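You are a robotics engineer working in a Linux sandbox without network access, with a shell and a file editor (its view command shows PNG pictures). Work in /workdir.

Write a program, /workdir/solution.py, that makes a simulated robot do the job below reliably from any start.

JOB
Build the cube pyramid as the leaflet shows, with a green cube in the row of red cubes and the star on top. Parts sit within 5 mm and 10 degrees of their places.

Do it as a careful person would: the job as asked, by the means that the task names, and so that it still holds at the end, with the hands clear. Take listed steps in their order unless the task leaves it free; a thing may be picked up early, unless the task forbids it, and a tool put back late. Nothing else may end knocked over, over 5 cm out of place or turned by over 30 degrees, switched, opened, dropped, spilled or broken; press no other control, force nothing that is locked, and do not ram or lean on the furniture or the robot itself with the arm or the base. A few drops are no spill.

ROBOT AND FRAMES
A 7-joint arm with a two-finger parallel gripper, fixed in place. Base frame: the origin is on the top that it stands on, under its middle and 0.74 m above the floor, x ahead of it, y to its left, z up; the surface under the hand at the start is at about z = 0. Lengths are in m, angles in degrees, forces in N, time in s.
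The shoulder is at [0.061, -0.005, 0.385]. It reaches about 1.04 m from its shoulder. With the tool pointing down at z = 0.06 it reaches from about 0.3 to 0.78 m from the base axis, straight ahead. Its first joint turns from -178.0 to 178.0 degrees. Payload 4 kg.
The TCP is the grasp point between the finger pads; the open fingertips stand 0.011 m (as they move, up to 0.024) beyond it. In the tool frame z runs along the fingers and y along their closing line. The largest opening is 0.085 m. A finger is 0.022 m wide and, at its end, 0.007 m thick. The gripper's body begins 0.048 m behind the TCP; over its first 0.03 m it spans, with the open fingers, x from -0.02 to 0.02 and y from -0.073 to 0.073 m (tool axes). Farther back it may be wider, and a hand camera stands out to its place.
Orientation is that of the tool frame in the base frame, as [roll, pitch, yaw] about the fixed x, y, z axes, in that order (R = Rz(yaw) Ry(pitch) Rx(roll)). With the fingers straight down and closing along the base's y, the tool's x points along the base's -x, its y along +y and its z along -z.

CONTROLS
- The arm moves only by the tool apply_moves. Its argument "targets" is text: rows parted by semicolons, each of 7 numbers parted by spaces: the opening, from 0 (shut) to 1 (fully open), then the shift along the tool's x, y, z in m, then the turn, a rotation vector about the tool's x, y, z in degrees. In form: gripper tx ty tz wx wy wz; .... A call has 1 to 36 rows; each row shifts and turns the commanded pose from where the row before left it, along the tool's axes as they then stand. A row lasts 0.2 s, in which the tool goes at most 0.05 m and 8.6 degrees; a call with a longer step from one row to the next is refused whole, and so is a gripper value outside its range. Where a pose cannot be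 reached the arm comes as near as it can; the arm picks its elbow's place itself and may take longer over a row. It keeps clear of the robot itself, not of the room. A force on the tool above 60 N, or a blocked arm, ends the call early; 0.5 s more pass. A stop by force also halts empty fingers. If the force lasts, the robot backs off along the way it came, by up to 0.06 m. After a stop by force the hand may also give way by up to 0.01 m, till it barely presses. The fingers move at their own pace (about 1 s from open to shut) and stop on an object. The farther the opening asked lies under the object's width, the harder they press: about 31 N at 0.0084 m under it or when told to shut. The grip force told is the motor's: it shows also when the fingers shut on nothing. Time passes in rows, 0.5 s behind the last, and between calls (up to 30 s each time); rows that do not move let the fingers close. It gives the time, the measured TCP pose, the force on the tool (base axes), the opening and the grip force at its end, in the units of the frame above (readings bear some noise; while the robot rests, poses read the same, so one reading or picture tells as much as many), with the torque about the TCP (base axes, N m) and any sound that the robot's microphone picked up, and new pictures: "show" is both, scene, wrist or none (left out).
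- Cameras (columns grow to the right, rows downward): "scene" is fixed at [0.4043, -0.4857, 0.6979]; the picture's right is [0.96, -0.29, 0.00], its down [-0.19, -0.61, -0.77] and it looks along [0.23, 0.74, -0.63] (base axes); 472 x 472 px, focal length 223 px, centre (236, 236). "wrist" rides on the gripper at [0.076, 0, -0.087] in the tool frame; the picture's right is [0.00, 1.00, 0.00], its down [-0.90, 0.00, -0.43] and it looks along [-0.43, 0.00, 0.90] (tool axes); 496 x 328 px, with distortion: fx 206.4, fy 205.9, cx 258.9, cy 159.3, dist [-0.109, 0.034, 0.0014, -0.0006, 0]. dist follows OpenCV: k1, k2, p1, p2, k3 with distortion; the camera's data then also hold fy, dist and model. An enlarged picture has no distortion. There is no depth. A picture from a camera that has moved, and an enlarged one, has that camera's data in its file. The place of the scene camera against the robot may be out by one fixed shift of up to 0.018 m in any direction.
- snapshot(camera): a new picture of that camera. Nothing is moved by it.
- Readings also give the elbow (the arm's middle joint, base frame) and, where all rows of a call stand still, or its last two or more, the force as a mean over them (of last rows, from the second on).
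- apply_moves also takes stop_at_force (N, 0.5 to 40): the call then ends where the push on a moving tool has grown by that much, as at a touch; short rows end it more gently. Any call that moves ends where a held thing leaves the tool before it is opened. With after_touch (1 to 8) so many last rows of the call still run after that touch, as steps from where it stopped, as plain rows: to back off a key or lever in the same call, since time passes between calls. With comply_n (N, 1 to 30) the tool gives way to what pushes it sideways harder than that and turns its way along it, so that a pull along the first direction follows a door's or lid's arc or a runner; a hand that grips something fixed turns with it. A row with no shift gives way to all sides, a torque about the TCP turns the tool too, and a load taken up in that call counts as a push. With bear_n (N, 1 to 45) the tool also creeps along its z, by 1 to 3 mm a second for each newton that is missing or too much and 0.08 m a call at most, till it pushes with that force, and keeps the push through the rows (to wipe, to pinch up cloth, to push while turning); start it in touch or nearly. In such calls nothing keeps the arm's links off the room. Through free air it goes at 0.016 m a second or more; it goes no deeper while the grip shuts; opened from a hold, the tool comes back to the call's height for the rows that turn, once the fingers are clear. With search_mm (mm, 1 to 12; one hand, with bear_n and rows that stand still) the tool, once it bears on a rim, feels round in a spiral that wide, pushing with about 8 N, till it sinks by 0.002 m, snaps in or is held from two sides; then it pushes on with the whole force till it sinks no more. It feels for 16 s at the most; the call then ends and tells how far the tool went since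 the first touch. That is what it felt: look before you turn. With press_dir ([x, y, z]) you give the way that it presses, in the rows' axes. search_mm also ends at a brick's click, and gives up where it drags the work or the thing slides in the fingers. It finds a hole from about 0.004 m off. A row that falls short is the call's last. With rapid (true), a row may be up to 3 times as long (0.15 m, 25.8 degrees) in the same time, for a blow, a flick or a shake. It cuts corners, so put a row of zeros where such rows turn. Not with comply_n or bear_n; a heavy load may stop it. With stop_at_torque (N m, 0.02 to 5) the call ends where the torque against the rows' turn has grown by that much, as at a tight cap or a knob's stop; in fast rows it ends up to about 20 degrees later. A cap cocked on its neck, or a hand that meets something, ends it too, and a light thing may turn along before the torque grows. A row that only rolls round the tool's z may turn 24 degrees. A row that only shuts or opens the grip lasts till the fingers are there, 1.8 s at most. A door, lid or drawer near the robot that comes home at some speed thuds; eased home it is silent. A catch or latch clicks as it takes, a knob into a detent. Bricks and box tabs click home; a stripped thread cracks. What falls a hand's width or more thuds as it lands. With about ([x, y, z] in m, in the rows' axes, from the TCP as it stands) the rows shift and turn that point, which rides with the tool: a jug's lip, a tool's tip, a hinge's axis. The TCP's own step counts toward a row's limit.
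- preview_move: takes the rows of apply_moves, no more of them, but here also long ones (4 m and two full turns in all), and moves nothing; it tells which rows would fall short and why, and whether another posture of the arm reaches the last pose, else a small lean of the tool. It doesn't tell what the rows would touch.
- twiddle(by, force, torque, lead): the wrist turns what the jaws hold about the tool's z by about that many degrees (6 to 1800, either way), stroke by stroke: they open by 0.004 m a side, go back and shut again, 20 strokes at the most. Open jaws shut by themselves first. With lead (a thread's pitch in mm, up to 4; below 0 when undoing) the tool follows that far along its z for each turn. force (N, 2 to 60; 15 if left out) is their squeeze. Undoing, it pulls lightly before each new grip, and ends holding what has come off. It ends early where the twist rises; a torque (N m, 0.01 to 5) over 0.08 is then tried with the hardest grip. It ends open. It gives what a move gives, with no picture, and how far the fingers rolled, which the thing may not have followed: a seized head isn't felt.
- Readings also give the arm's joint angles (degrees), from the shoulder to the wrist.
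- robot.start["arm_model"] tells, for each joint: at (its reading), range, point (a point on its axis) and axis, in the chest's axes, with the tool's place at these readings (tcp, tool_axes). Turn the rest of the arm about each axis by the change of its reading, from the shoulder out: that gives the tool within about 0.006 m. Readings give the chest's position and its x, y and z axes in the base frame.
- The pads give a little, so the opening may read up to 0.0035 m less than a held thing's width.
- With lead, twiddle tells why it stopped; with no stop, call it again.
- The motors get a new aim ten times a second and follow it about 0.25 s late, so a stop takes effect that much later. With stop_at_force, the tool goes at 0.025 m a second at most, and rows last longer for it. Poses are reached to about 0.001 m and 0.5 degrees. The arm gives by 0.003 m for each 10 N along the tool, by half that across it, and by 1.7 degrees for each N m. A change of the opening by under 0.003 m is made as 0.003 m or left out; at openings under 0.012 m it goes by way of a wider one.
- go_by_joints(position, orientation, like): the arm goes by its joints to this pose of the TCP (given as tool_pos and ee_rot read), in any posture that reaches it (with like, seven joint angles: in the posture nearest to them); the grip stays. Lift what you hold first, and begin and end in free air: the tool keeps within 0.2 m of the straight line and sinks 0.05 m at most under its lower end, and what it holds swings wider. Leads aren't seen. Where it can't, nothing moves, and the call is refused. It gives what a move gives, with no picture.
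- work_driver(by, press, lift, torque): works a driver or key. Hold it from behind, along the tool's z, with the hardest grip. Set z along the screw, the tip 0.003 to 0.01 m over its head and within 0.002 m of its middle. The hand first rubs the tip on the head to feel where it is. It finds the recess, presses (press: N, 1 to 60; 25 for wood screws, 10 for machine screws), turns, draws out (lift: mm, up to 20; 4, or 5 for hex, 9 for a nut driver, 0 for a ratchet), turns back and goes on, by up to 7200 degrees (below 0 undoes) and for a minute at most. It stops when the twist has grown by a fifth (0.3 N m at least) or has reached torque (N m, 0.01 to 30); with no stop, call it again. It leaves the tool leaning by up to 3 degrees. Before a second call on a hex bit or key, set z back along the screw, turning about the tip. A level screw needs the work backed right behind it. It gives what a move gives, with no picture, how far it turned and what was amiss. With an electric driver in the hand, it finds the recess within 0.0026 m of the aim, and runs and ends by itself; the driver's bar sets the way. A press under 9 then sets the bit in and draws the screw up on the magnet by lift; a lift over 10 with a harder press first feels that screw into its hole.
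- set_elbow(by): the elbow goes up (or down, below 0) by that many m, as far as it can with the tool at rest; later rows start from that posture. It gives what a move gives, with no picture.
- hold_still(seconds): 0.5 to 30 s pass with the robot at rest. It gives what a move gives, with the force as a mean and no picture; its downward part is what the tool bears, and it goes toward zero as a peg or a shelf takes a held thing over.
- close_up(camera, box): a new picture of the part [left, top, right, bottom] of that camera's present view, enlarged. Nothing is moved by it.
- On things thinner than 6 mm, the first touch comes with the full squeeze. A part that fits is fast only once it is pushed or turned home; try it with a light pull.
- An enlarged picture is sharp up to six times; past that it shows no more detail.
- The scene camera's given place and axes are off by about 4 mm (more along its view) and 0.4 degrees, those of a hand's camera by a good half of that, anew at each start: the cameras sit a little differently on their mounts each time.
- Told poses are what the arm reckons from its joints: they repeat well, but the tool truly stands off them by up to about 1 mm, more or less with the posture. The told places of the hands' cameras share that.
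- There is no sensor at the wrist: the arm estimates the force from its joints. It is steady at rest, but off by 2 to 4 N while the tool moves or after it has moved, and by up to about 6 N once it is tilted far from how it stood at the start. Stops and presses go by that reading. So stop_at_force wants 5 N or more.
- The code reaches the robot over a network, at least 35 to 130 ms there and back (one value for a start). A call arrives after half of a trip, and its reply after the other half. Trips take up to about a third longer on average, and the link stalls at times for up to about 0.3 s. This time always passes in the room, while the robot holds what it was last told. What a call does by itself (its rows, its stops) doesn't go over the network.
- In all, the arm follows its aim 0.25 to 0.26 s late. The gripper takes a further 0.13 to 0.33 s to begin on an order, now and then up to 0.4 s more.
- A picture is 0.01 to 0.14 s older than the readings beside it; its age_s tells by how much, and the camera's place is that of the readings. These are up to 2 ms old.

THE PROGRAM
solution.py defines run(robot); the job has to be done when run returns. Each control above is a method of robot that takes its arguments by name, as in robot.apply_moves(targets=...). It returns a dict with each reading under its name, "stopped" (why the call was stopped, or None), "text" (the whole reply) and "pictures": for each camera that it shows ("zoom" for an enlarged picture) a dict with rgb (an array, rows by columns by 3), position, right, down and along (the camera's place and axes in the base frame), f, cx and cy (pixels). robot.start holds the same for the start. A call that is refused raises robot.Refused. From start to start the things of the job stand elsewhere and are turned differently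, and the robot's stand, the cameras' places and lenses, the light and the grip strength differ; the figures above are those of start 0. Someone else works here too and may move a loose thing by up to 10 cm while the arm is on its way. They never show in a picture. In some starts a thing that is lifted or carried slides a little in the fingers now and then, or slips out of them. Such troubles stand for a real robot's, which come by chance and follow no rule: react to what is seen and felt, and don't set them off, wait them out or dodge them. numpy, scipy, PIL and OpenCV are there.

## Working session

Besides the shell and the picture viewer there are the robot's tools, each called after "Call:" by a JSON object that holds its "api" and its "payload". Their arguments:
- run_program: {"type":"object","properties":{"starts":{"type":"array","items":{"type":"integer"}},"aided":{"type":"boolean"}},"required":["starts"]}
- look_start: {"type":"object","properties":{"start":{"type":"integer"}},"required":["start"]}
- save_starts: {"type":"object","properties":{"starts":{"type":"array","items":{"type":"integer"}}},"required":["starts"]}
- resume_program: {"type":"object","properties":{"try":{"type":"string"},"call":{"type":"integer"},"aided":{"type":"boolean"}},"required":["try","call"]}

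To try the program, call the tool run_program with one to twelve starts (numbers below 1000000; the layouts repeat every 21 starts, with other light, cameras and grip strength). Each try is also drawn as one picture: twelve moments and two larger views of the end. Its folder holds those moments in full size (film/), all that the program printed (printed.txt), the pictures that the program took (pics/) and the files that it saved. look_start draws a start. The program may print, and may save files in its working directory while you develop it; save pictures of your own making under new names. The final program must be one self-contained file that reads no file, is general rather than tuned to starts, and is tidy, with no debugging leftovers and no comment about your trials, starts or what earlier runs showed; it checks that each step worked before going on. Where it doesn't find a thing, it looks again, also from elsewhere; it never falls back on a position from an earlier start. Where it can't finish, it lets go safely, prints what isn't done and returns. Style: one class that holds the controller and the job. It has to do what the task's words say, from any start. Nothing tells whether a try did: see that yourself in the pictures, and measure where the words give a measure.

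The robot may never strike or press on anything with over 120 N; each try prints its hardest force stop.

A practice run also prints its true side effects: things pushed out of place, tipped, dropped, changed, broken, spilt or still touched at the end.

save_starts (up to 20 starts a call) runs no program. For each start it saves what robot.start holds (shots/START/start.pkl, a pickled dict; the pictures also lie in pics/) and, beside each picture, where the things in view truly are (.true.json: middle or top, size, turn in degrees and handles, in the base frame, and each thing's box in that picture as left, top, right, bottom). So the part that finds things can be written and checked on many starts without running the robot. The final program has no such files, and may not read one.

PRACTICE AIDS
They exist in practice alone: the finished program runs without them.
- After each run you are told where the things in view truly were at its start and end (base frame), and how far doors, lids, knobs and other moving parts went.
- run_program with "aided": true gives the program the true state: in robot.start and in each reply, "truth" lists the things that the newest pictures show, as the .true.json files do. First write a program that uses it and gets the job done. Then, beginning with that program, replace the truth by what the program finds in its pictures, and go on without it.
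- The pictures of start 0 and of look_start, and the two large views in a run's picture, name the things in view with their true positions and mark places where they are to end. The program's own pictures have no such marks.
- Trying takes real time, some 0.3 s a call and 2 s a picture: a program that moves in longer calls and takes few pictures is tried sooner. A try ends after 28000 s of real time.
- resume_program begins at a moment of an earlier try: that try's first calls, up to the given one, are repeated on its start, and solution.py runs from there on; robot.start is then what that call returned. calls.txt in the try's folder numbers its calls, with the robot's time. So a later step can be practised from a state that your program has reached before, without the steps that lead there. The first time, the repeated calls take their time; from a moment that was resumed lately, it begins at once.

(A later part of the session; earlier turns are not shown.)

```bash
cd /workdir && cat solution.py | head -c 29000
```

```text
"""Build the leaflet's cube pyramid on its stand and put the star on top.

Every part is found by its colour, fitted as a 3D model to the edges in the wrist camera's
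pictures, gripped where the hand has room, measured again in the fingers and set down against
the stand as the same picture shows it. Poses are 4x4 matrices; lengths are in metres.
"""
import functools
import itertools
from types import SimpleNamespace as Record

import cv2
import numpy as np
from scipy.linalg import block_diag
from scipy.ndimage import map_coordinates
from scipy.spatial import ConvexHull
from scipy.spatial.transform import Rotation

RED, GREEN, BLUE, YELLOW, WOOD = 1, 2, 3, 4, 5
COLOUR_NAMES = {RED: "red", GREEN: "green", BLUE: "blue", YELLOW: "yellow"}

# The leaflet's rows, from the bottom up and from left to right as seen from the front.
ROWS = [
    [RED, RED, GREEN, RED, RED],
    [GREEN, YELLOW, GREEN, GREEN],
    [GREEN, GREEN, BLUE],
    [RED, GREEN],
    [GREEN],
]

# Coloured spots of the leaflet's print: colour, way right of its middle, way up from its foot.
LEAFLET_PRINT = [
    (RED, 0.078, 0.201), (RED, 0.021, 0.207), (RED, -0.03, 0.227), (RED, -0.074, 0.232),
    (RED, -0.064, 0.139), (RED, 0.026, 0.044), (RED, 0.175, 0.044), (GREEN, 0.052, 0.044),
    (GREEN, -0.097, 0.048), (GREEN, 0.049, 0.226), (GREEN, 0.05, 0.14), (GREEN, -0.041, 0.138),
    (GREEN, 0.158, 0.044), (GREEN, 0.163, 0.233), (BLUE, 0.142, 0.045), (BLUE, -0.14, 0.169),
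    (YELLOW, 0.101, 0.044), (YELLOW, 0.15, 0.136),
]
LEAFLET_LEAN = np.radians(30)

CUBE = 0.036
CUBE_ROUND = 0.0015
PITCH = 0.0375
TRAY_OUTER = (0.0978, 0.0239)
TRAY_INNER = (0.0929, 0.0189)
TRAY_FLOOR = 0.036
TRAY_RIM = 0.0425
STAR_BASE = 0.0436
STAR_BASE_HEIGHT = 0.012
STAR_SOCKET = 0.008
STAR_HEIGHT = 0.063
STAR_RADIUS = 0.028
STAR_THICKNESS = 0.0124

SHOULDER = np.array([0.06, 0.0, 0.385])
UPPER_ARM, FOREARM, HAND_LENGTH = 0.4208, 0.314, 0.3095
MOST_ROLL = np.radians(140)
PLAIN_POSTURE = np.radians([14, 0, 94, 0, 72, 0])
FULL_OPENING = 0.0853
RELEASE = 0.014
LIFT = 0.078
SHOVE = 0.05
NEAR, FAR = 0.28, 0.45
TOUCH_FORCE = 10
MOST_STEPS = 110
MOST_SETBACKS = 12
HELD_BOX = [125, 85, 395, 265]
AHEAD_BOX = [94, 0, 424, 220]
PART_BOX = [193, 100, 325, 188]

# Ways to grip: the TCP's shift from the part's middle along the tool's axes, and the spare opening.
FULL_GRIPS = [Record(shift=(0, 0, -0.015), spare=0.02, cost=0.0), Record(shift=(0, 0, -0.015), spare=0.01, cost=0.2)]
EDGE_GRIPS = [Record(shift=(x, 0, -0.024), spare=0.01, cost=1.2) for x in (-0.006, 0.006)]

# Where a close fit is tried, jam after jam: ahead of the hand and to its left, in mm. The rounded
# edge of the star's base makes it look a little farther from the camera than it is.
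GAP_NUDGES = [(0, 0), (1, 0), (-1, 0), (2, 0), (-2, 0)]
TRAY_NUDGES = [(0, 0), (0, 0.7), (0, -0.7), (0, 1.4), (0, -1.4), (1.5, 0), (-1.5, 0)]
SOCKET_NUDGES = [(-0.6, 0), (0.1, 0), (-1.3, 0), (-0.6, 0.6), (-0.6, -0.6), (0.8, 0), (-2, 0),
                 (0.1, 0.6), (-1.3, -0.6), (0.1, -0.6), (-1.3, 0.6), (-0.6, 1.2), (-0.6, -1.2),
                 (1.5, 0), (0.8, 0.6), (0.8, -0.6)]

# How far a pose may be off, along and about its own axes.
FLAT = np.array([0.004, 0.004, 0, 0, 0, 0.1])
FREE = np.array([0.004, 0.004, 0.004, 0.15, 0.15, 0.15])
MOUNT_ERROR = np.array([0.0025, 0.0025, 0.0035, 0.004, 0.004, 0.004])
READING_ERROR = np.array([0.0001, 0.0001, 0.0006, 0.001, 0.001, 0.0006])
POSTURE_ERROR = np.array([0.0003, 0.0003, 0, 0, 0, 0.001])

X, Y, UP = np.eye(3)


# Geometry

def make_pose(position=(0, 0, 0), rotation=None):
    pose = np.eye(4)
    pose[:3, 3] = position
    if rotation is not None:
        pose[:3, :3] = rotation
    return pose


def turn(axis, angle):
    return cv2.Rodrigues(np.eye(3)["xyz".index(axis)] * float(angle))[0]


def flat_pose(x, y, z, yaw):
    return make_pose((x, y, z), turn("z", yaw))


def twist_pose(twist):
    return make_pose(twist[:3], cv2.Rodrigues(twist[3:])[0])


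def tool_pose(position, heading, lean=0.0):
    """The tool with its camera side toward the heading and its fingers leaning that way."""
    return make_pose(position, turn("z", heading) @ np.diag([1.0, -1, -1]) @ turn("y", lean))


def tool_state(pose):
    """A tool pose as x, y, z, heading and lean."""
    return np.array([*pose[:3, 3], np.arctan2(pose[0, 1], -pose[1, 1]),
                     np.arctan2(pose[2, 0], -pose[2, 2])])


def shifted(pose, shift):
    return make_pose(pose[:3, 3] + shift, pose[:3, :3])


def blend(start, end, share):
    """The pose that share of the way from one pose to another."""
    rotation = Rotation.from_matrix(start[:3, :3].T @ end[:3, :3]).as_rotvec()
    return make_pose(start[:3, 3] + share * (end[:3, 3] - start[:3, 3]),
                     (Rotation.from_matrix(start[:3, :3]) * Rotation.from_rotvec(share * rotation)).as_matrix())


def carry(pose, points):
    return points @ pose[:3, :3].T + pose[:3, 3]


def yaw_of(pose):
    return np.arctan2(pose[1, 0], pose[0, 0])


def bearing_of(point):
    return np.arctan2(point[1] - SHOULDER[1], point[0] - SHOULDER[0])


def wrap(angle, period=2 * np.pi):
    return (angle + period / 2) % period - period / 2


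def angle_between(a, b):
    return Rotation.from_matrix(a[:3, :3].T @ b[:3, :3]).magnitude()


def distance(a, b):
    return np.linalg.norm(a[:3, 3] - b[:3, 3])


def convex(points):
    """A convex solid: its corners and the outward planes of its faces."""
    points = np.asarray(points, float)
    return Record(corners=points, planes=np.unique(ConvexHull(points).equations.round(6), axis=0))


def block(xs, ys, zs):
    return convex(list(itertools.product(xs, ys, zs)))


def moved(solids, pose):
    result = []
    for solid in solids:
        normals = solid.planes[:, :3] @ pose[:3, :3].T
        planes = np.c_[normals, solid.planes[:, 3] - normals @ pose[:3, 3]]
        result.append(Record(corners=carry(pose, solid.corners), planes=planes))
    return result


def packed(solids):
    """The solids as two arrays, each solid filled up to twelve corners and eight planes."""
    corners = np.array([np.resize(solid.corners, (12, 3)) for solid in solids])
    return Record(corners=np.dstack([corners, np.ones(corners.shape[:2])]),
                  planes=np.array([np.resize(solid.planes, (8, 4)) for solid in solids]))


def separation(pack, pose, other):
    """A lower bound of the gap between the pack at the pose and the other; below 0 if they meet."""
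    def beyond(planes, corners):
        heights = corners.swapaxes(0, 1).reshape(-1, 4) @ planes.swapaxes(0, 1).reshape(-1, 4).T
        return heights.reshape(12, len(corners), 8, len(planes)).min(0).max(1)

    return np.maximum(beyond(other.planes, pack.corners @ pose.T),
                      beyond(pack.planes @ np.linalg.inv(pose), other.corners).T).min()


def hidden(points, eye, solids, margin=0.0):
    """Which points have one of the solids, grown by the margin, between them and the eye."""
    result = np.zeros(len(points), bool)
    for solid in solids:
        height = points @ solid.planes[:, :3].T + solid.planes[:, 3] - margin
        rise = (eye - points) @ solid.planes[:, :3].T
        crossing = -height / np.where(np.abs(rise) < 1e-12, 1e-12, rise)
        enter = np.where(rise < -1e-12, crossing, 0).max(1)
        leave = np.where(rise >= -1e-12, crossing, 1).min(1)
        result |= np.maximum(enter, 0) < np.minimum(leave, 1)
    return result


def ring_edges(corners):
    return list(zip(corners, np.roll(corners, -1, axis=0)))


def rectangle(half_x, half_y, z):
    return np.array([(-half_x, -half_y, z), (half_x, -half_y, z),
                     (half_x, half_y, z), (-half_x, half_y, z)])


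def prism_edges(bottom, top):
    return ring_edges(bottom) + ring_edges(top) + list(zip(bottom, top))


def make_shape(solids, edges, **details):
    """A model made of convex solids, with points strewn along its edges and through its core."""
    points, tangents = [], []
    for start, end in edges:
        length = np.linalg.norm(end - start)
        for share in np.linspace(0.14, 0.86, max(2, round(length / 0.004))):
            points.append(start + share * (end - start))
            tangents.append((end - start) / length)
    core = [0.375 * (a + b) + 0.25 * solid.corners.mean(0) for solid in solids
            for a, b in itertools.combinations_with_replacement(solid.corners, 2)]
    return Record(solids=solids, corners=np.vstack([solid.corners for solid in solids]),
                  points=np.array(points), tangents=np.array(tangents), core=np.array(core), **details)


def cube_shape():
    half = CUBE / 2
    edges = prism_edges(rectangle(half, half, -half), rectangle(half, half, half))
    return make_shape([block(*[(-half, half)] * 3)], edges, height=CUBE, symmetry=4,
                      rests=[make_pose(half * UP)], plinth=[],
                      holds=[Record(centre=np.zeros(3), axis=Y, width=CUBE, flat=True)])


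def star_shape():
    """The topper about its middle, with the star's faces across y."""
    half, foot = STAR_BASE / 2, -STAR_HEIGHT / 2
    bottom, top = rectangle(half, half, foot), rectangle(half, half, foot + STAR_BASE_HEIGHT)
    hub = np.array([0, 0, STAR_HEIGHT / 2 - STAR_RADIUS])
    angles = np.arange(10) * np.pi / 5
    radii = STAR_RADIUS * np.tile([1.0, 0.45], 5)
    outline = hub + np.c_[np.sin(angles), np.zeros(10), np.cos(angles)] * radii[:, None]
    across = np.array([0, STAR_THICKNESS / 2, 0])
    solids = [convex([*bottom, *top])]
    for tip in range(0, 10, 2):
        kite = np.array([hub, outline[tip - 1], outline[tip], outline[tip + 1]])
        solids.append(convex([*(kite - across), *(kite + across)]))
    edges = prism_edges(bottom, top) + prism_edges(outline - across, outline + across)
    corners = np.vstack([solid.corners for solid in solids])
    rests = [make_pose(-foot * UP)]
    for lying in (turn("x", np.radians(106.6)), turn("y", np.radians(83))):
        rests.append(make_pose(-(corners @ lying[2]).min() * UP, lying))
    holds = [Record(centre=hub, axis=Y, width=STAR_THICKNESS, flat=True),
             Record(centre=outline[2] * UP, axis=X, width=2 * outline[2, 0], flat=False)]
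    return make_shape(solids, edges, height=STAR_HEIGHT, symmetry=2, rests=rests, plinth=solids[:1], holds=holds)


def stand_shape():
    """The stand on the table: x runs along the row, and the front faces -y."""
    (long, wide), (inner_long, inner_wide) = TRAY_OUTER, TRAY_INNER
    solids = [block((-long, long), (-wide, wide), (0.031, TRAY_RIM)),
              block((-0.072, 0.072), (-0.04, 0.04), (0.0, 0.007)),
              block((-0.032, 0.032), (-0.018, 0.018), (0.007, 0.031))]
    edges = (ring_edges(rectangle(long, wide, TRAY_RIM))
             + ring_edges(rectangle(inner_long, inner_wide, TRAY_RIM)))
    return make_shape(solids, edges)


def finger_reach(opening):
    """How far the fingertips stand beyond the TCP; they swing on links as the hand opens."""
    link = 0.0572
    return 0.0243 - link + np.sqrt(link ** 2 - (opening / 2 - 0.005) ** 2)


def finger_solids(opening):
    """The fingers, their links and the palm, in the tool frame."""
    gap, tip = opening / 2, finger_reach(opening)
    pad = [(gap, tip), (gap + 0.0075, tip), (gap + 0.0145, tip - 0.006),
           (gap + 0.0145, tip - 0.04), (gap, tip - 0.04)]
    links = [(gap, tip - 0.038), (gap + 0.0145, tip - 0.038), (gap + 0.031, tip - 0.044),
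             (0.063 + 0.26 * gap, -0.082), (0.066, -0.095), (0.006, -0.08)]
    solids = [block((-0.02, 0.02), (-0.03, 0.03), (-0.105, -0.048))]
    for side in (-1, 1):
        for outline, half in ((pad, 0.011), (links, 0.02)):
            solids.append(convex([(x, side * y, z) for x in (-half, half) for y, z in outline]))
    return solids


def hand_solids(opening):
    """The fingers with the gripper's body, the wrist and the cameras, in the tool frame."""
    return finger_solids(opening) + [
        block((-0.042, 0.042), (-0.042, 0.042), (-0.26, -0.095)),
        block((-0.05, 0.05), (-0.06, 0.06), (-0.36, -0.26)),
        block((0.03, 0.1), (-0.015, 0.015), (-0.127, -0.08)),
        block((-0.056, -0.03), (-0.021, 0.021), (-0.123, -0.082)),
        block((0.03, 0.081), (-0.048, 0.048), (-0.17, -0.136))]


@functools.cache
def hand_pack(opening):
    return packed(hand_solids(opening))


CUBE_SHAPE, STAR_SHAPE, STAND_SHAPE = cube_shape(), star_shape(), stand_shape()
ARM_LINKS = [packed([block((0.15, UPPER_ARM + 0.04), (-0.05, 0.05), (-0.045, 0.045))]),
             packed([block((-FOREARM, 0.0), (-0.05, 0.05), (-0.045, 0.045))])]
ROBOT_BODY = [block((-0.11, 0.11), (-0.11, 0.11), (0.0, 0.07)),
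              block((-0.115, 0.125), (-0.145, 0.225), (0.065, 0.105)),
              block((0.0, 0.12), (-0.06, 0.06), (0.1, 0.4)),
              block((-0.09, -0.02), (0.13, 0.2), (0.1, 0.8)),
              block((-0.08, 0.04), (0.07, 0.26), (0.78, 0.9))]
ROBOT_PACK = packed(ROBOT_BODY)
TABLE = block((-2, 2), (-2, 2), (-0.1, 0.0))
LEAFLET_CARD = convex([(x, y, z) for x in (-0.215, 0.215)
                       for y, z in ((-0.005, 0.0), (0.148, 0.265), (0.2, 0.0))])
LEAFLET_ROOM = [convex([(x, y, z) for x in (-0.222, 0.222)
                        for y, z in ((-0.018, 0.0), (0.142, 0.277), (0.21, 0.277), (0.21, 0.0))]),
                block((-2, 2), (0.2, 1), (0, 2))]


# Pictures

def white_balanced(rgb):
    """The picture scaled so that the commonest bright tint, the table's, is white."""
    image = rgb.astype(np.float32)
    pixels = image[::4, ::4].reshape(-1, 3) + 1
    pixels = pixels[pixels.mean(1) >= np.percentile(pixels.mean(1), 45)]
    tints = pixels / pixels.mean(1, keepdims=True)
    near = np.linalg.norm(tints - 1, axis=1) < 0.26
    if near.sum() < 50:
        return image / 200
    for radius in (0.1, 0.05, 0.03):
        offsets = np.linalg.norm(tints - np.median(tints[near], axis=0), axis=1)
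        near = offsets <= max(radius, np.percentile(offsets, 1))
    return image / np.median(pixels[near], axis=0)


def colour_labels(image):
    hue, saturation, value = cv2.split(cv2.cvtColor(image, cv2.COLOR_RGB2HSV))
    labels = np.zeros(hue.shape, np.uint8)
    labels[(saturation > 0.22) & ((hue > 320) | (hue < 8))] = RED
    labels[(saturation > 0.22) & (hue > 125) & (hue < 180)] = GREEN
    labels[(saturation > 0.36) & (hue > 200) & (hue < 245)] = BLUE
    labels[(saturation > 0.22) & (hue > 18) & (hue < 42)] = WOOD
    labels[(saturation > np.where(hue > 42, 0.33, 0.55)) & (hue > 39) & (hue < 65)] = YELLOW
    labels[value < 0.16] = 0
    return labels


def camera_pose(picture):
    axes = np.array([picture["right"], picture["down"], picture["along"]]).T
    return make_pose(picture["position"], Rotation.from_matrix(axes).as_matrix())


def make_view(picture):
    """A picture without distortion, with its colour labels and its camera's pose."""
    image = white_balanced(picture["rgb"])
    centre = np.array([picture["cx"], picture["cy"]]) - 0.5
    valid = np.ones(image.shape[:2], np.uint8)
    if picture.get("dist") is not None:
        lens = np.array([[picture["f"], 0, centre[0]], [0, picture["fy"], centre[1]], [0, 0, 1]])
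        border = np.array([image.shape[1], image.shape[0]]) // 20
        centre = centre + border
        ideal = np.array([[picture["f"], 0, centre[0]], [0, picture["f"], centre[1]], [0, 0, 1]])
        size = (int(image.shape[1] + 2 * border[0]), int(image.shape[0] + 2 * border[1]))
        maps = cv2.initUndistortRectifyMap(lens, np.array(picture["dist"], float), None, ideal,
                                           size, cv2.CV_32FC1)
        image = cv2.remap(image, *maps, cv2.INTER_LINEAR, borderMode=cv2.BORDER_REPLICATE)
        valid = cv2.remap(valid, *maps, cv2.INTER_NEAREST)
    image = cv2.GaussianBlur(image, (0, 0), 0.7)
    return Record(image=image, labels=colour_labels(image) * valid, valid=valid > 0,
                  pose=camera_pose(picture), f=picture["f"], centre=centre, hand=[])


def project(view, points):
    local = (points - view.pose[:3, 3]) @ view.pose[:3, :3]
    return local[..., :2] / np.maximum(local[..., 2:], 1e-3) * view.f + view.centre


def pixel_rays(view, pixels):
    flat = (np.atleast_2d(pixels) - view.centre) / view.f
    return np.c_[flat, np.ones(len(flat))] @ view.pose[:3, :3].T


def on_level(view, pixels, z):
    """Where the pixels' rays meet the level z."""
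    rays, eye = pixel_rays(view, pixels), view.pose[:3, 3]
    return eye + rays * ((z - eye[2]) / np.minimum(rays[:, 2], -1e-6))[:, None]


def values_at(array, pixels):
    """The array's values at the pixels, and zero outside it."""
    cols, rows = np.moveaxis(np.round(np.clip(pixels, -1, 1e4)).astype(int), -1, 0)
    inside = (cols >= 0) & (rows >= 0) & (cols < array.shape[1]) & (rows < array.shape[0])
    return np.where(inside, array[rows * inside, cols * inside], array.dtype.type(0))


def silhouette(view, corner_sets):
    mask = np.zeros(view.labels.shape, np.uint8)
    for corners in corner_sets:
        pixels = np.clip(project(view, corners), -2e4, 2e4)
        hull = cv2.convexHull(np.round(pixels * 8).astype(np.int32))
        cv2.fillConvexPoly(mask, hull, 1, shift=3)
    return mask > 0


def outline_of(view, shape, pose):
    return silhouette(view, [carry(pose, solid.corners) for solid in shape.solids])


def blobs(mask, least):
    """The mask's connected patches of at least that many pixels, the largest first."""
    _, index, stats, _ = cv2.connectedComponentsWithStats(mask.astype(np.uint8), None, 4)
    areas = stats[:, cv2.CC_STAT_AREA]
    return [index == i for i in np.argsort(-areas) if i > 0 and areas[i] >= least]


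def middle_of(mask):
    moments = cv2.moments(mask.astype(np.uint8), True)
    return np.array([moments["m10"], moments["m01"]]) / max(moments["m00"], 1)


def match_outline(view, shape, blob, known, rests, yaws):
    """The pose, among turns of the resting poses, whose outline covers the blob best."""
    best = (0.0, None)
    middle = middle_of(blob)
    for rest, yaw in itertools.product(rests, yaws):
        level = max(rest[2, 3], CUBE / 2)
        aim = on_level(view, middle, level)[0]
        pose = flat_pose(aim[0], aim[1], 0, yaw) @ rest
        outline = outline_of(view, shape, pose) & known
        if outline.any():
            pose = shifted(pose, aim - on_level(view, middle_of(outline), level)[0])
            outline = outline_of(view, shape, pose) & known
            share = np.count_nonzero(outline & blob) / np.count_nonzero(outline | blob)
            if share > best[0]:
                best = (share, pose)
    return best


def edge_points(shape, eye):
    """The shape's edge points as seen from an eye in its frame, and how much each tells.

    A cube's edges are rounded: its outline lies where the line of sight grazes the round, and
    where an edge between two faces shows depends on the light.
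    """
    if shape is not CUBE_SHAPE:
        return shape.points, np.ones(len(shape.points))
    outward = np.sign(shape.points) * (np.abs(shape.tangents) < 0.5) / np.sqrt(2)
    grazing = np.cross(shape.tangents, shape.points - eye)
    grazing /= np.linalg.norm(grazing, axis=1, keepdims=True)
    agree = (grazing * outward).sum(1, keepdims=True)
    on_outline = agree ** 2 > 0.45
    normals = np.where(on_outline, grazing * np.sign(agree), outward)
    return shape.points + CUBE_ROUND * (normals - np.sqrt(2) * outward), np.where(on_outline[:, 0], 1, 0.1)


def visible_edges(view, shape, pose, blockers):
    """The edge points that the view shows apart from their neighbours, with tangents and weights."""
    eye = view.pose[:3, 3]
    own, weights = edge_points(shape, carry(np.linalg.inv(pose), eye))
    points = carry(pose, own)
    pixels = project(view, points)
    seen = np.ones(len(points), bool)
    for step in ((4, 4), (-4, 4), (4, -4), (-4, -4)):
        seen &= values_at(view.valid, pixels + step)
    index = np.flatnonzero(seen)
    index = index[~hidden(points[index], eye, moved(shape.solids, pose), -0.0007)]
    index = index[~hidden(points[index], eye, blockers + view.hand, 0.0015)]
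    along = project(view, points[index] + shape.tangents[index] @ pose[:3, :3].T * 1e-3) - pixels[index]
    length = np.linalg.norm(along, axis=1, keepdims=True) + 1e-9
    along /= length
    apart = pixels[index][None] - pixels[index][:, None]
    lengthwise = np.abs((apart * along[:, None]).sum(2))
    crosswise = np.abs(apart[..., 0] * along[:, None, 1] - apart[..., 1] * along[:, None, 0])
    depth = np.linalg.norm(points[index] - eye, axis=1)
    crowded = ((crosswise < 3) & (lengthwise < 3 * length + 1) & (np.abs(along @ along.T) > 0.9)
               & (depth[:, None] - depth[None] > 0.008)).any(1)
    index = index[~crowded & (length[:, 0] > 0.3e-3 * view.f / depth)]
    return own[index], shape.tangents[index], weights[index]


def find_edges(view, points, tangents, reach):
    """The picture's edges within reach pixels across the model's: places, normals, strengths."""
    pixels = project(view, points)
    along = project(view, points + tangents * 1e-3) - pixels
    along /= np.linalg.norm(along, axis=1, keepdims=True) + 1e-9
    normals = np.c_[-along[:, 1], along[:, 0]]
    steps = np.arange(-np.ceil(2 * reach) - 2, np.ceil(2 * reach) + 3) / 2
    grid = (pixels[:, None, None] + steps[:, None, None] * normals[:, None, None]
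            + np.array([-1.5, 0, 1.5])[:, None] * along[:, None, None])
    profile = np.stack([map_coordinates(channel, [grid[..., 1], grid[..., 0]], order=1, mode="nearest")
                        for channel in np.moveaxis(view.image, 2, 0)], -1).mean(2)
    slope = np.linalg.norm(profile[:, 2:] - profile[:, :-2], axis=2)
    before, at, after = slope[:, :-2], slope[:, 1:-1], slope[:, 2:]
    peaks = np.where((at >= before) & (at >= after), at, 0)
    best = (peaks / (1 + (steps[2:-2] / reach) ** 2)).argmax(1)
    pick = (np.arange(len(points)), best)
    bend = np.minimum(before[pick] - 2 * at[pick] + after[pick], -1e-6)
    offsets = steps[2:-2][best] + np.clip(0.25 * (before[pick] - after[pick]) / bend, -0.5, 0.5)
    return pixels + offsets[:, None] * normals, normals, peaks[pick]


def fit_edges(view, shape, pose, spread, reach, blockers, axes=np.eye(3)):
    """Fit the shape to the view's edges, from a pose that is good to reach metres.

    The spread tells how far the pose may give along and about the axes, which are the shape's own
    unless given. The result holds the pose, the share of the visible edge that was found, and the
    edge places themselves.
    """
    scale = view.f / distance(view.pose, pose)
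    finest = max(1.5, 0.0006 * scale)
    spread, twist, start = block_diag(axes, axes) * spread, np.zeros(6), pose
    for window in np.geomspace(max(reach * scale, finest), finest, 4):
        points, tangents, weights = visible_edges(view, shape, pose, blockers)
        if len(points) < 8:
            return Record(pose=start, share=0.0, count=0)
        places, normals, strength = find_edges(view, carry(pose, points), tangents @ pose[:3, :3].T, window)
        trust = np.clip((strength - 0.015) / 0.04, 0, 1)
        for _ in range(4):
            world = carry(pose, points)
            local = (world - view.pose[:3, 3]) @ view.pose[:3, :3]
            miss = ((project(view, world) - places) * normals).sum(1)
            slope = np.c_[normals, -(normals * local[:, :2]).sum(1) / local[:, 2]] * view.f / local[:, 2:]
            slope = slope @ view.pose[:3, :3].T @ start[:3, :3]
            arms = (world - pose[:3, 3]) @ start[:3, :3]
            jacobian = np.c_[slope, np.cross(arms, slope)] @ spread
            weight = weights * trust / (1 + (miss / (0.35 * window)) ** 2)
            twist -= np.linalg.solve(jacobian.T @ (jacobian * weight[:, None]) + np.eye(6),
                                     jacobian.T @ (weight * miss) + twist)
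            pose = start @ twist_pose(spread @ twist)
    found = (np.abs(miss) < 0.6 * finest) & (trust > 0.3)
    return Record(pose=pose, share=np.average(found, weights=weights), count=int(found.sum()),
                  points=points[found], places=places[found], normals=normals[found], weights=weights[found])


def best_fit(view, shape, poses, spread, reach, blockers):
    """The best of the fits from several poses, or the first one that leaves no doubt."""
    fits = []
    for pose in poses:
        fits.append(fit_edges(view, shape, pose, spread, reach, blockers))
        if fits[-1].share > 0.85:
            break
    return max(fits, key=lambda fit: fit.share)


def open_area(view, blockers):
    """The pixels that neither the hand nor any of the blockers covers."""
    eye, along = view.pose[:3, 3], view.pose[:3, 2]
    ahead = [solid.corners for solid in blockers + view.hand if ((solid.corners - eye) @ along).max() > 0.02]
    covered = cv2.dilate(silhouette(view, ahead).astype(np.uint8), np.ones((5, 5), np.uint8))
    return view.valid & (covered == 0)


def colour_cover(view, shape, pose, colour, blockers):
    """How much of the shape is in sight, and how much of that has the colour."""
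    points = carry(pose, shape.core)
    pixels = project(view, points)
    seen = values_at(view.valid, pixels) & ~hidden(points, view.pose[:3, 3], blockers + view.hand, 0.002)
    return seen.mean(), np.count_nonzero(values_at(view.labels, pixels[seen]) == colour) / max(seen.sum(), 1)


def split_in_two(mask):
    """A mask's halves along its longest axis."""
    rows, cols = np.nonzero(mask)
    offsets = np.c_[cols, rows] - middle_of(mask)
    first = offsets @ np.linalg.eigh(offsets.T @ offsets)[1][:, 1] > 0
    half = np.zeros_like(mask)
    half[rows[first], cols[first]] = True
    return half, mask & ~half


def fit_leaflet(views, stand):
    """The foot of the leaflet that stands beside the stand, and the share of its print seen."""
    colours, xs, ups = np.array(LEAFLET_PRINT).T
    marks = np.c_[xs, ups * np.sin(LEAFLET_LEAN), ups * np.cos(LEAFLET_LEAN)]
    misses = [{colour: cv2.distanceTransform((view.labels != colour).astype(np.uint8), cv2.DIST_L2, 3)
               for colour in COLOUR_NAMES} for view in views]

    def scores(feet):
        cos, sin = np.cos(feet[:, 2:]), np.sin(feet[:, 2:])
        points = np.stack([feet[:, :1] + cos * marks[:, 0] - sin * marks[:, 1],
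                           feet[:, 1:2] + sin * marks[:, 0] + cos * marks[:, 1],
                           0 * cos + marks[:, 2]], -1)
        hits = []
        for view, miss in zip(views, misses):
            pixels = project(view, points)
            hits.append([values_at(view.valid, pixels[:, i])
                         / (1 + (values_at(miss[colour], pixels[:, i]) / 3) ** 2)
                         for i, colour in enumerate(colours)])
        return np.mean(hits, axis=(0, 1)), np.max(hits, axis=0).mean(0)

    feet = np.array([(*carry(stand, np.array([x, side * y, 0]))[:2], yaw_of(stand) + (side < 0) * np.pi + yaw)
                     for side in (1, -1) for x in np.arange(-0.2, 0.201, 0.01)
                     for y in np.arange(0.1, 0.401, 0.01) for yaw in np.arange(-0.3, 0.31, 0.06)])
    best = feet[scores(feet)[0].argmax()]
    feet = best + np.array(list(itertools.product(np.linspace(-1, 1, 11), repeat=3))) * (0.012, 0.012, 0.06)
    score, seen = scores(feet)
    x, y, yaw = feet[score >= 0.99 * score.max()].mean(0)
    return flat_pose(x, y, 0, yaw), seen[score.argmax()]


def spot_stand(view):
    """How well the most stand-like wooden patch within reach matches, and the stand's pose."""
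    known = open_area(view, []) & ~np.isin(view.labels, list(COLOUR_NAMES))
    matches = [(0.0, None)]
    for blob in blobs((view.labels == WOOD) & known, 60)[:8]:
        if 0.2 < np.linalg.norm((on_level(view, middle_of(blob), 0.03)[0] - SHOULDER)[:2]) < 0.8:
            matches.append(match_outline(view, STAND_SHAPE, blob, known, [np.eye(4)],
                                         np.radians(np.arange(0, 180, 3))))
    return max(matches, key=lambda match: match[0])


def fit_stand(view, stand):
    """Fit the tray's rim. Its edges lie close together, so the wood's ends decide between fits."""
    def merit(fit):
        ends = np.array([rectangle(TRAY_OUTER[0] + step, 0.01, TRAY_RIM) for step in (-0.0025, 0.0025)])
        inside, outside = values_at(view.labels, project(view, carry(fit.pose, ends))) == WOOD
        return fit.share + 0.2 * np.mean(inside & ~outside)

    for axis in (Y, X, Y, X):
        starts = [stand @ make_pose(0.003 * step * axis) for step in range(-8, 9)]
        fit = max((fit_edges(view, STAND_SHAPE, start, (0.003, 0.003, 0.002, 0.002, 0.002, 0.03), 0.003, [])
                   for start in starts), key=merit)
        stand = flat_pose(*fit.pose[:2, 3], 0, yaw_of(fit.pose))
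    return fit


def edge_misses(view, fit, pose):
    """How far a fit's points, put at the pose, lie from the edges found, in standard errors."""
    pixels = ((project(view, carry(pose, fit.points)) - fit.places) * fit.normals).sum(1)
    return pixels * np.sqrt(fit.weights) * distance(view.pos
```

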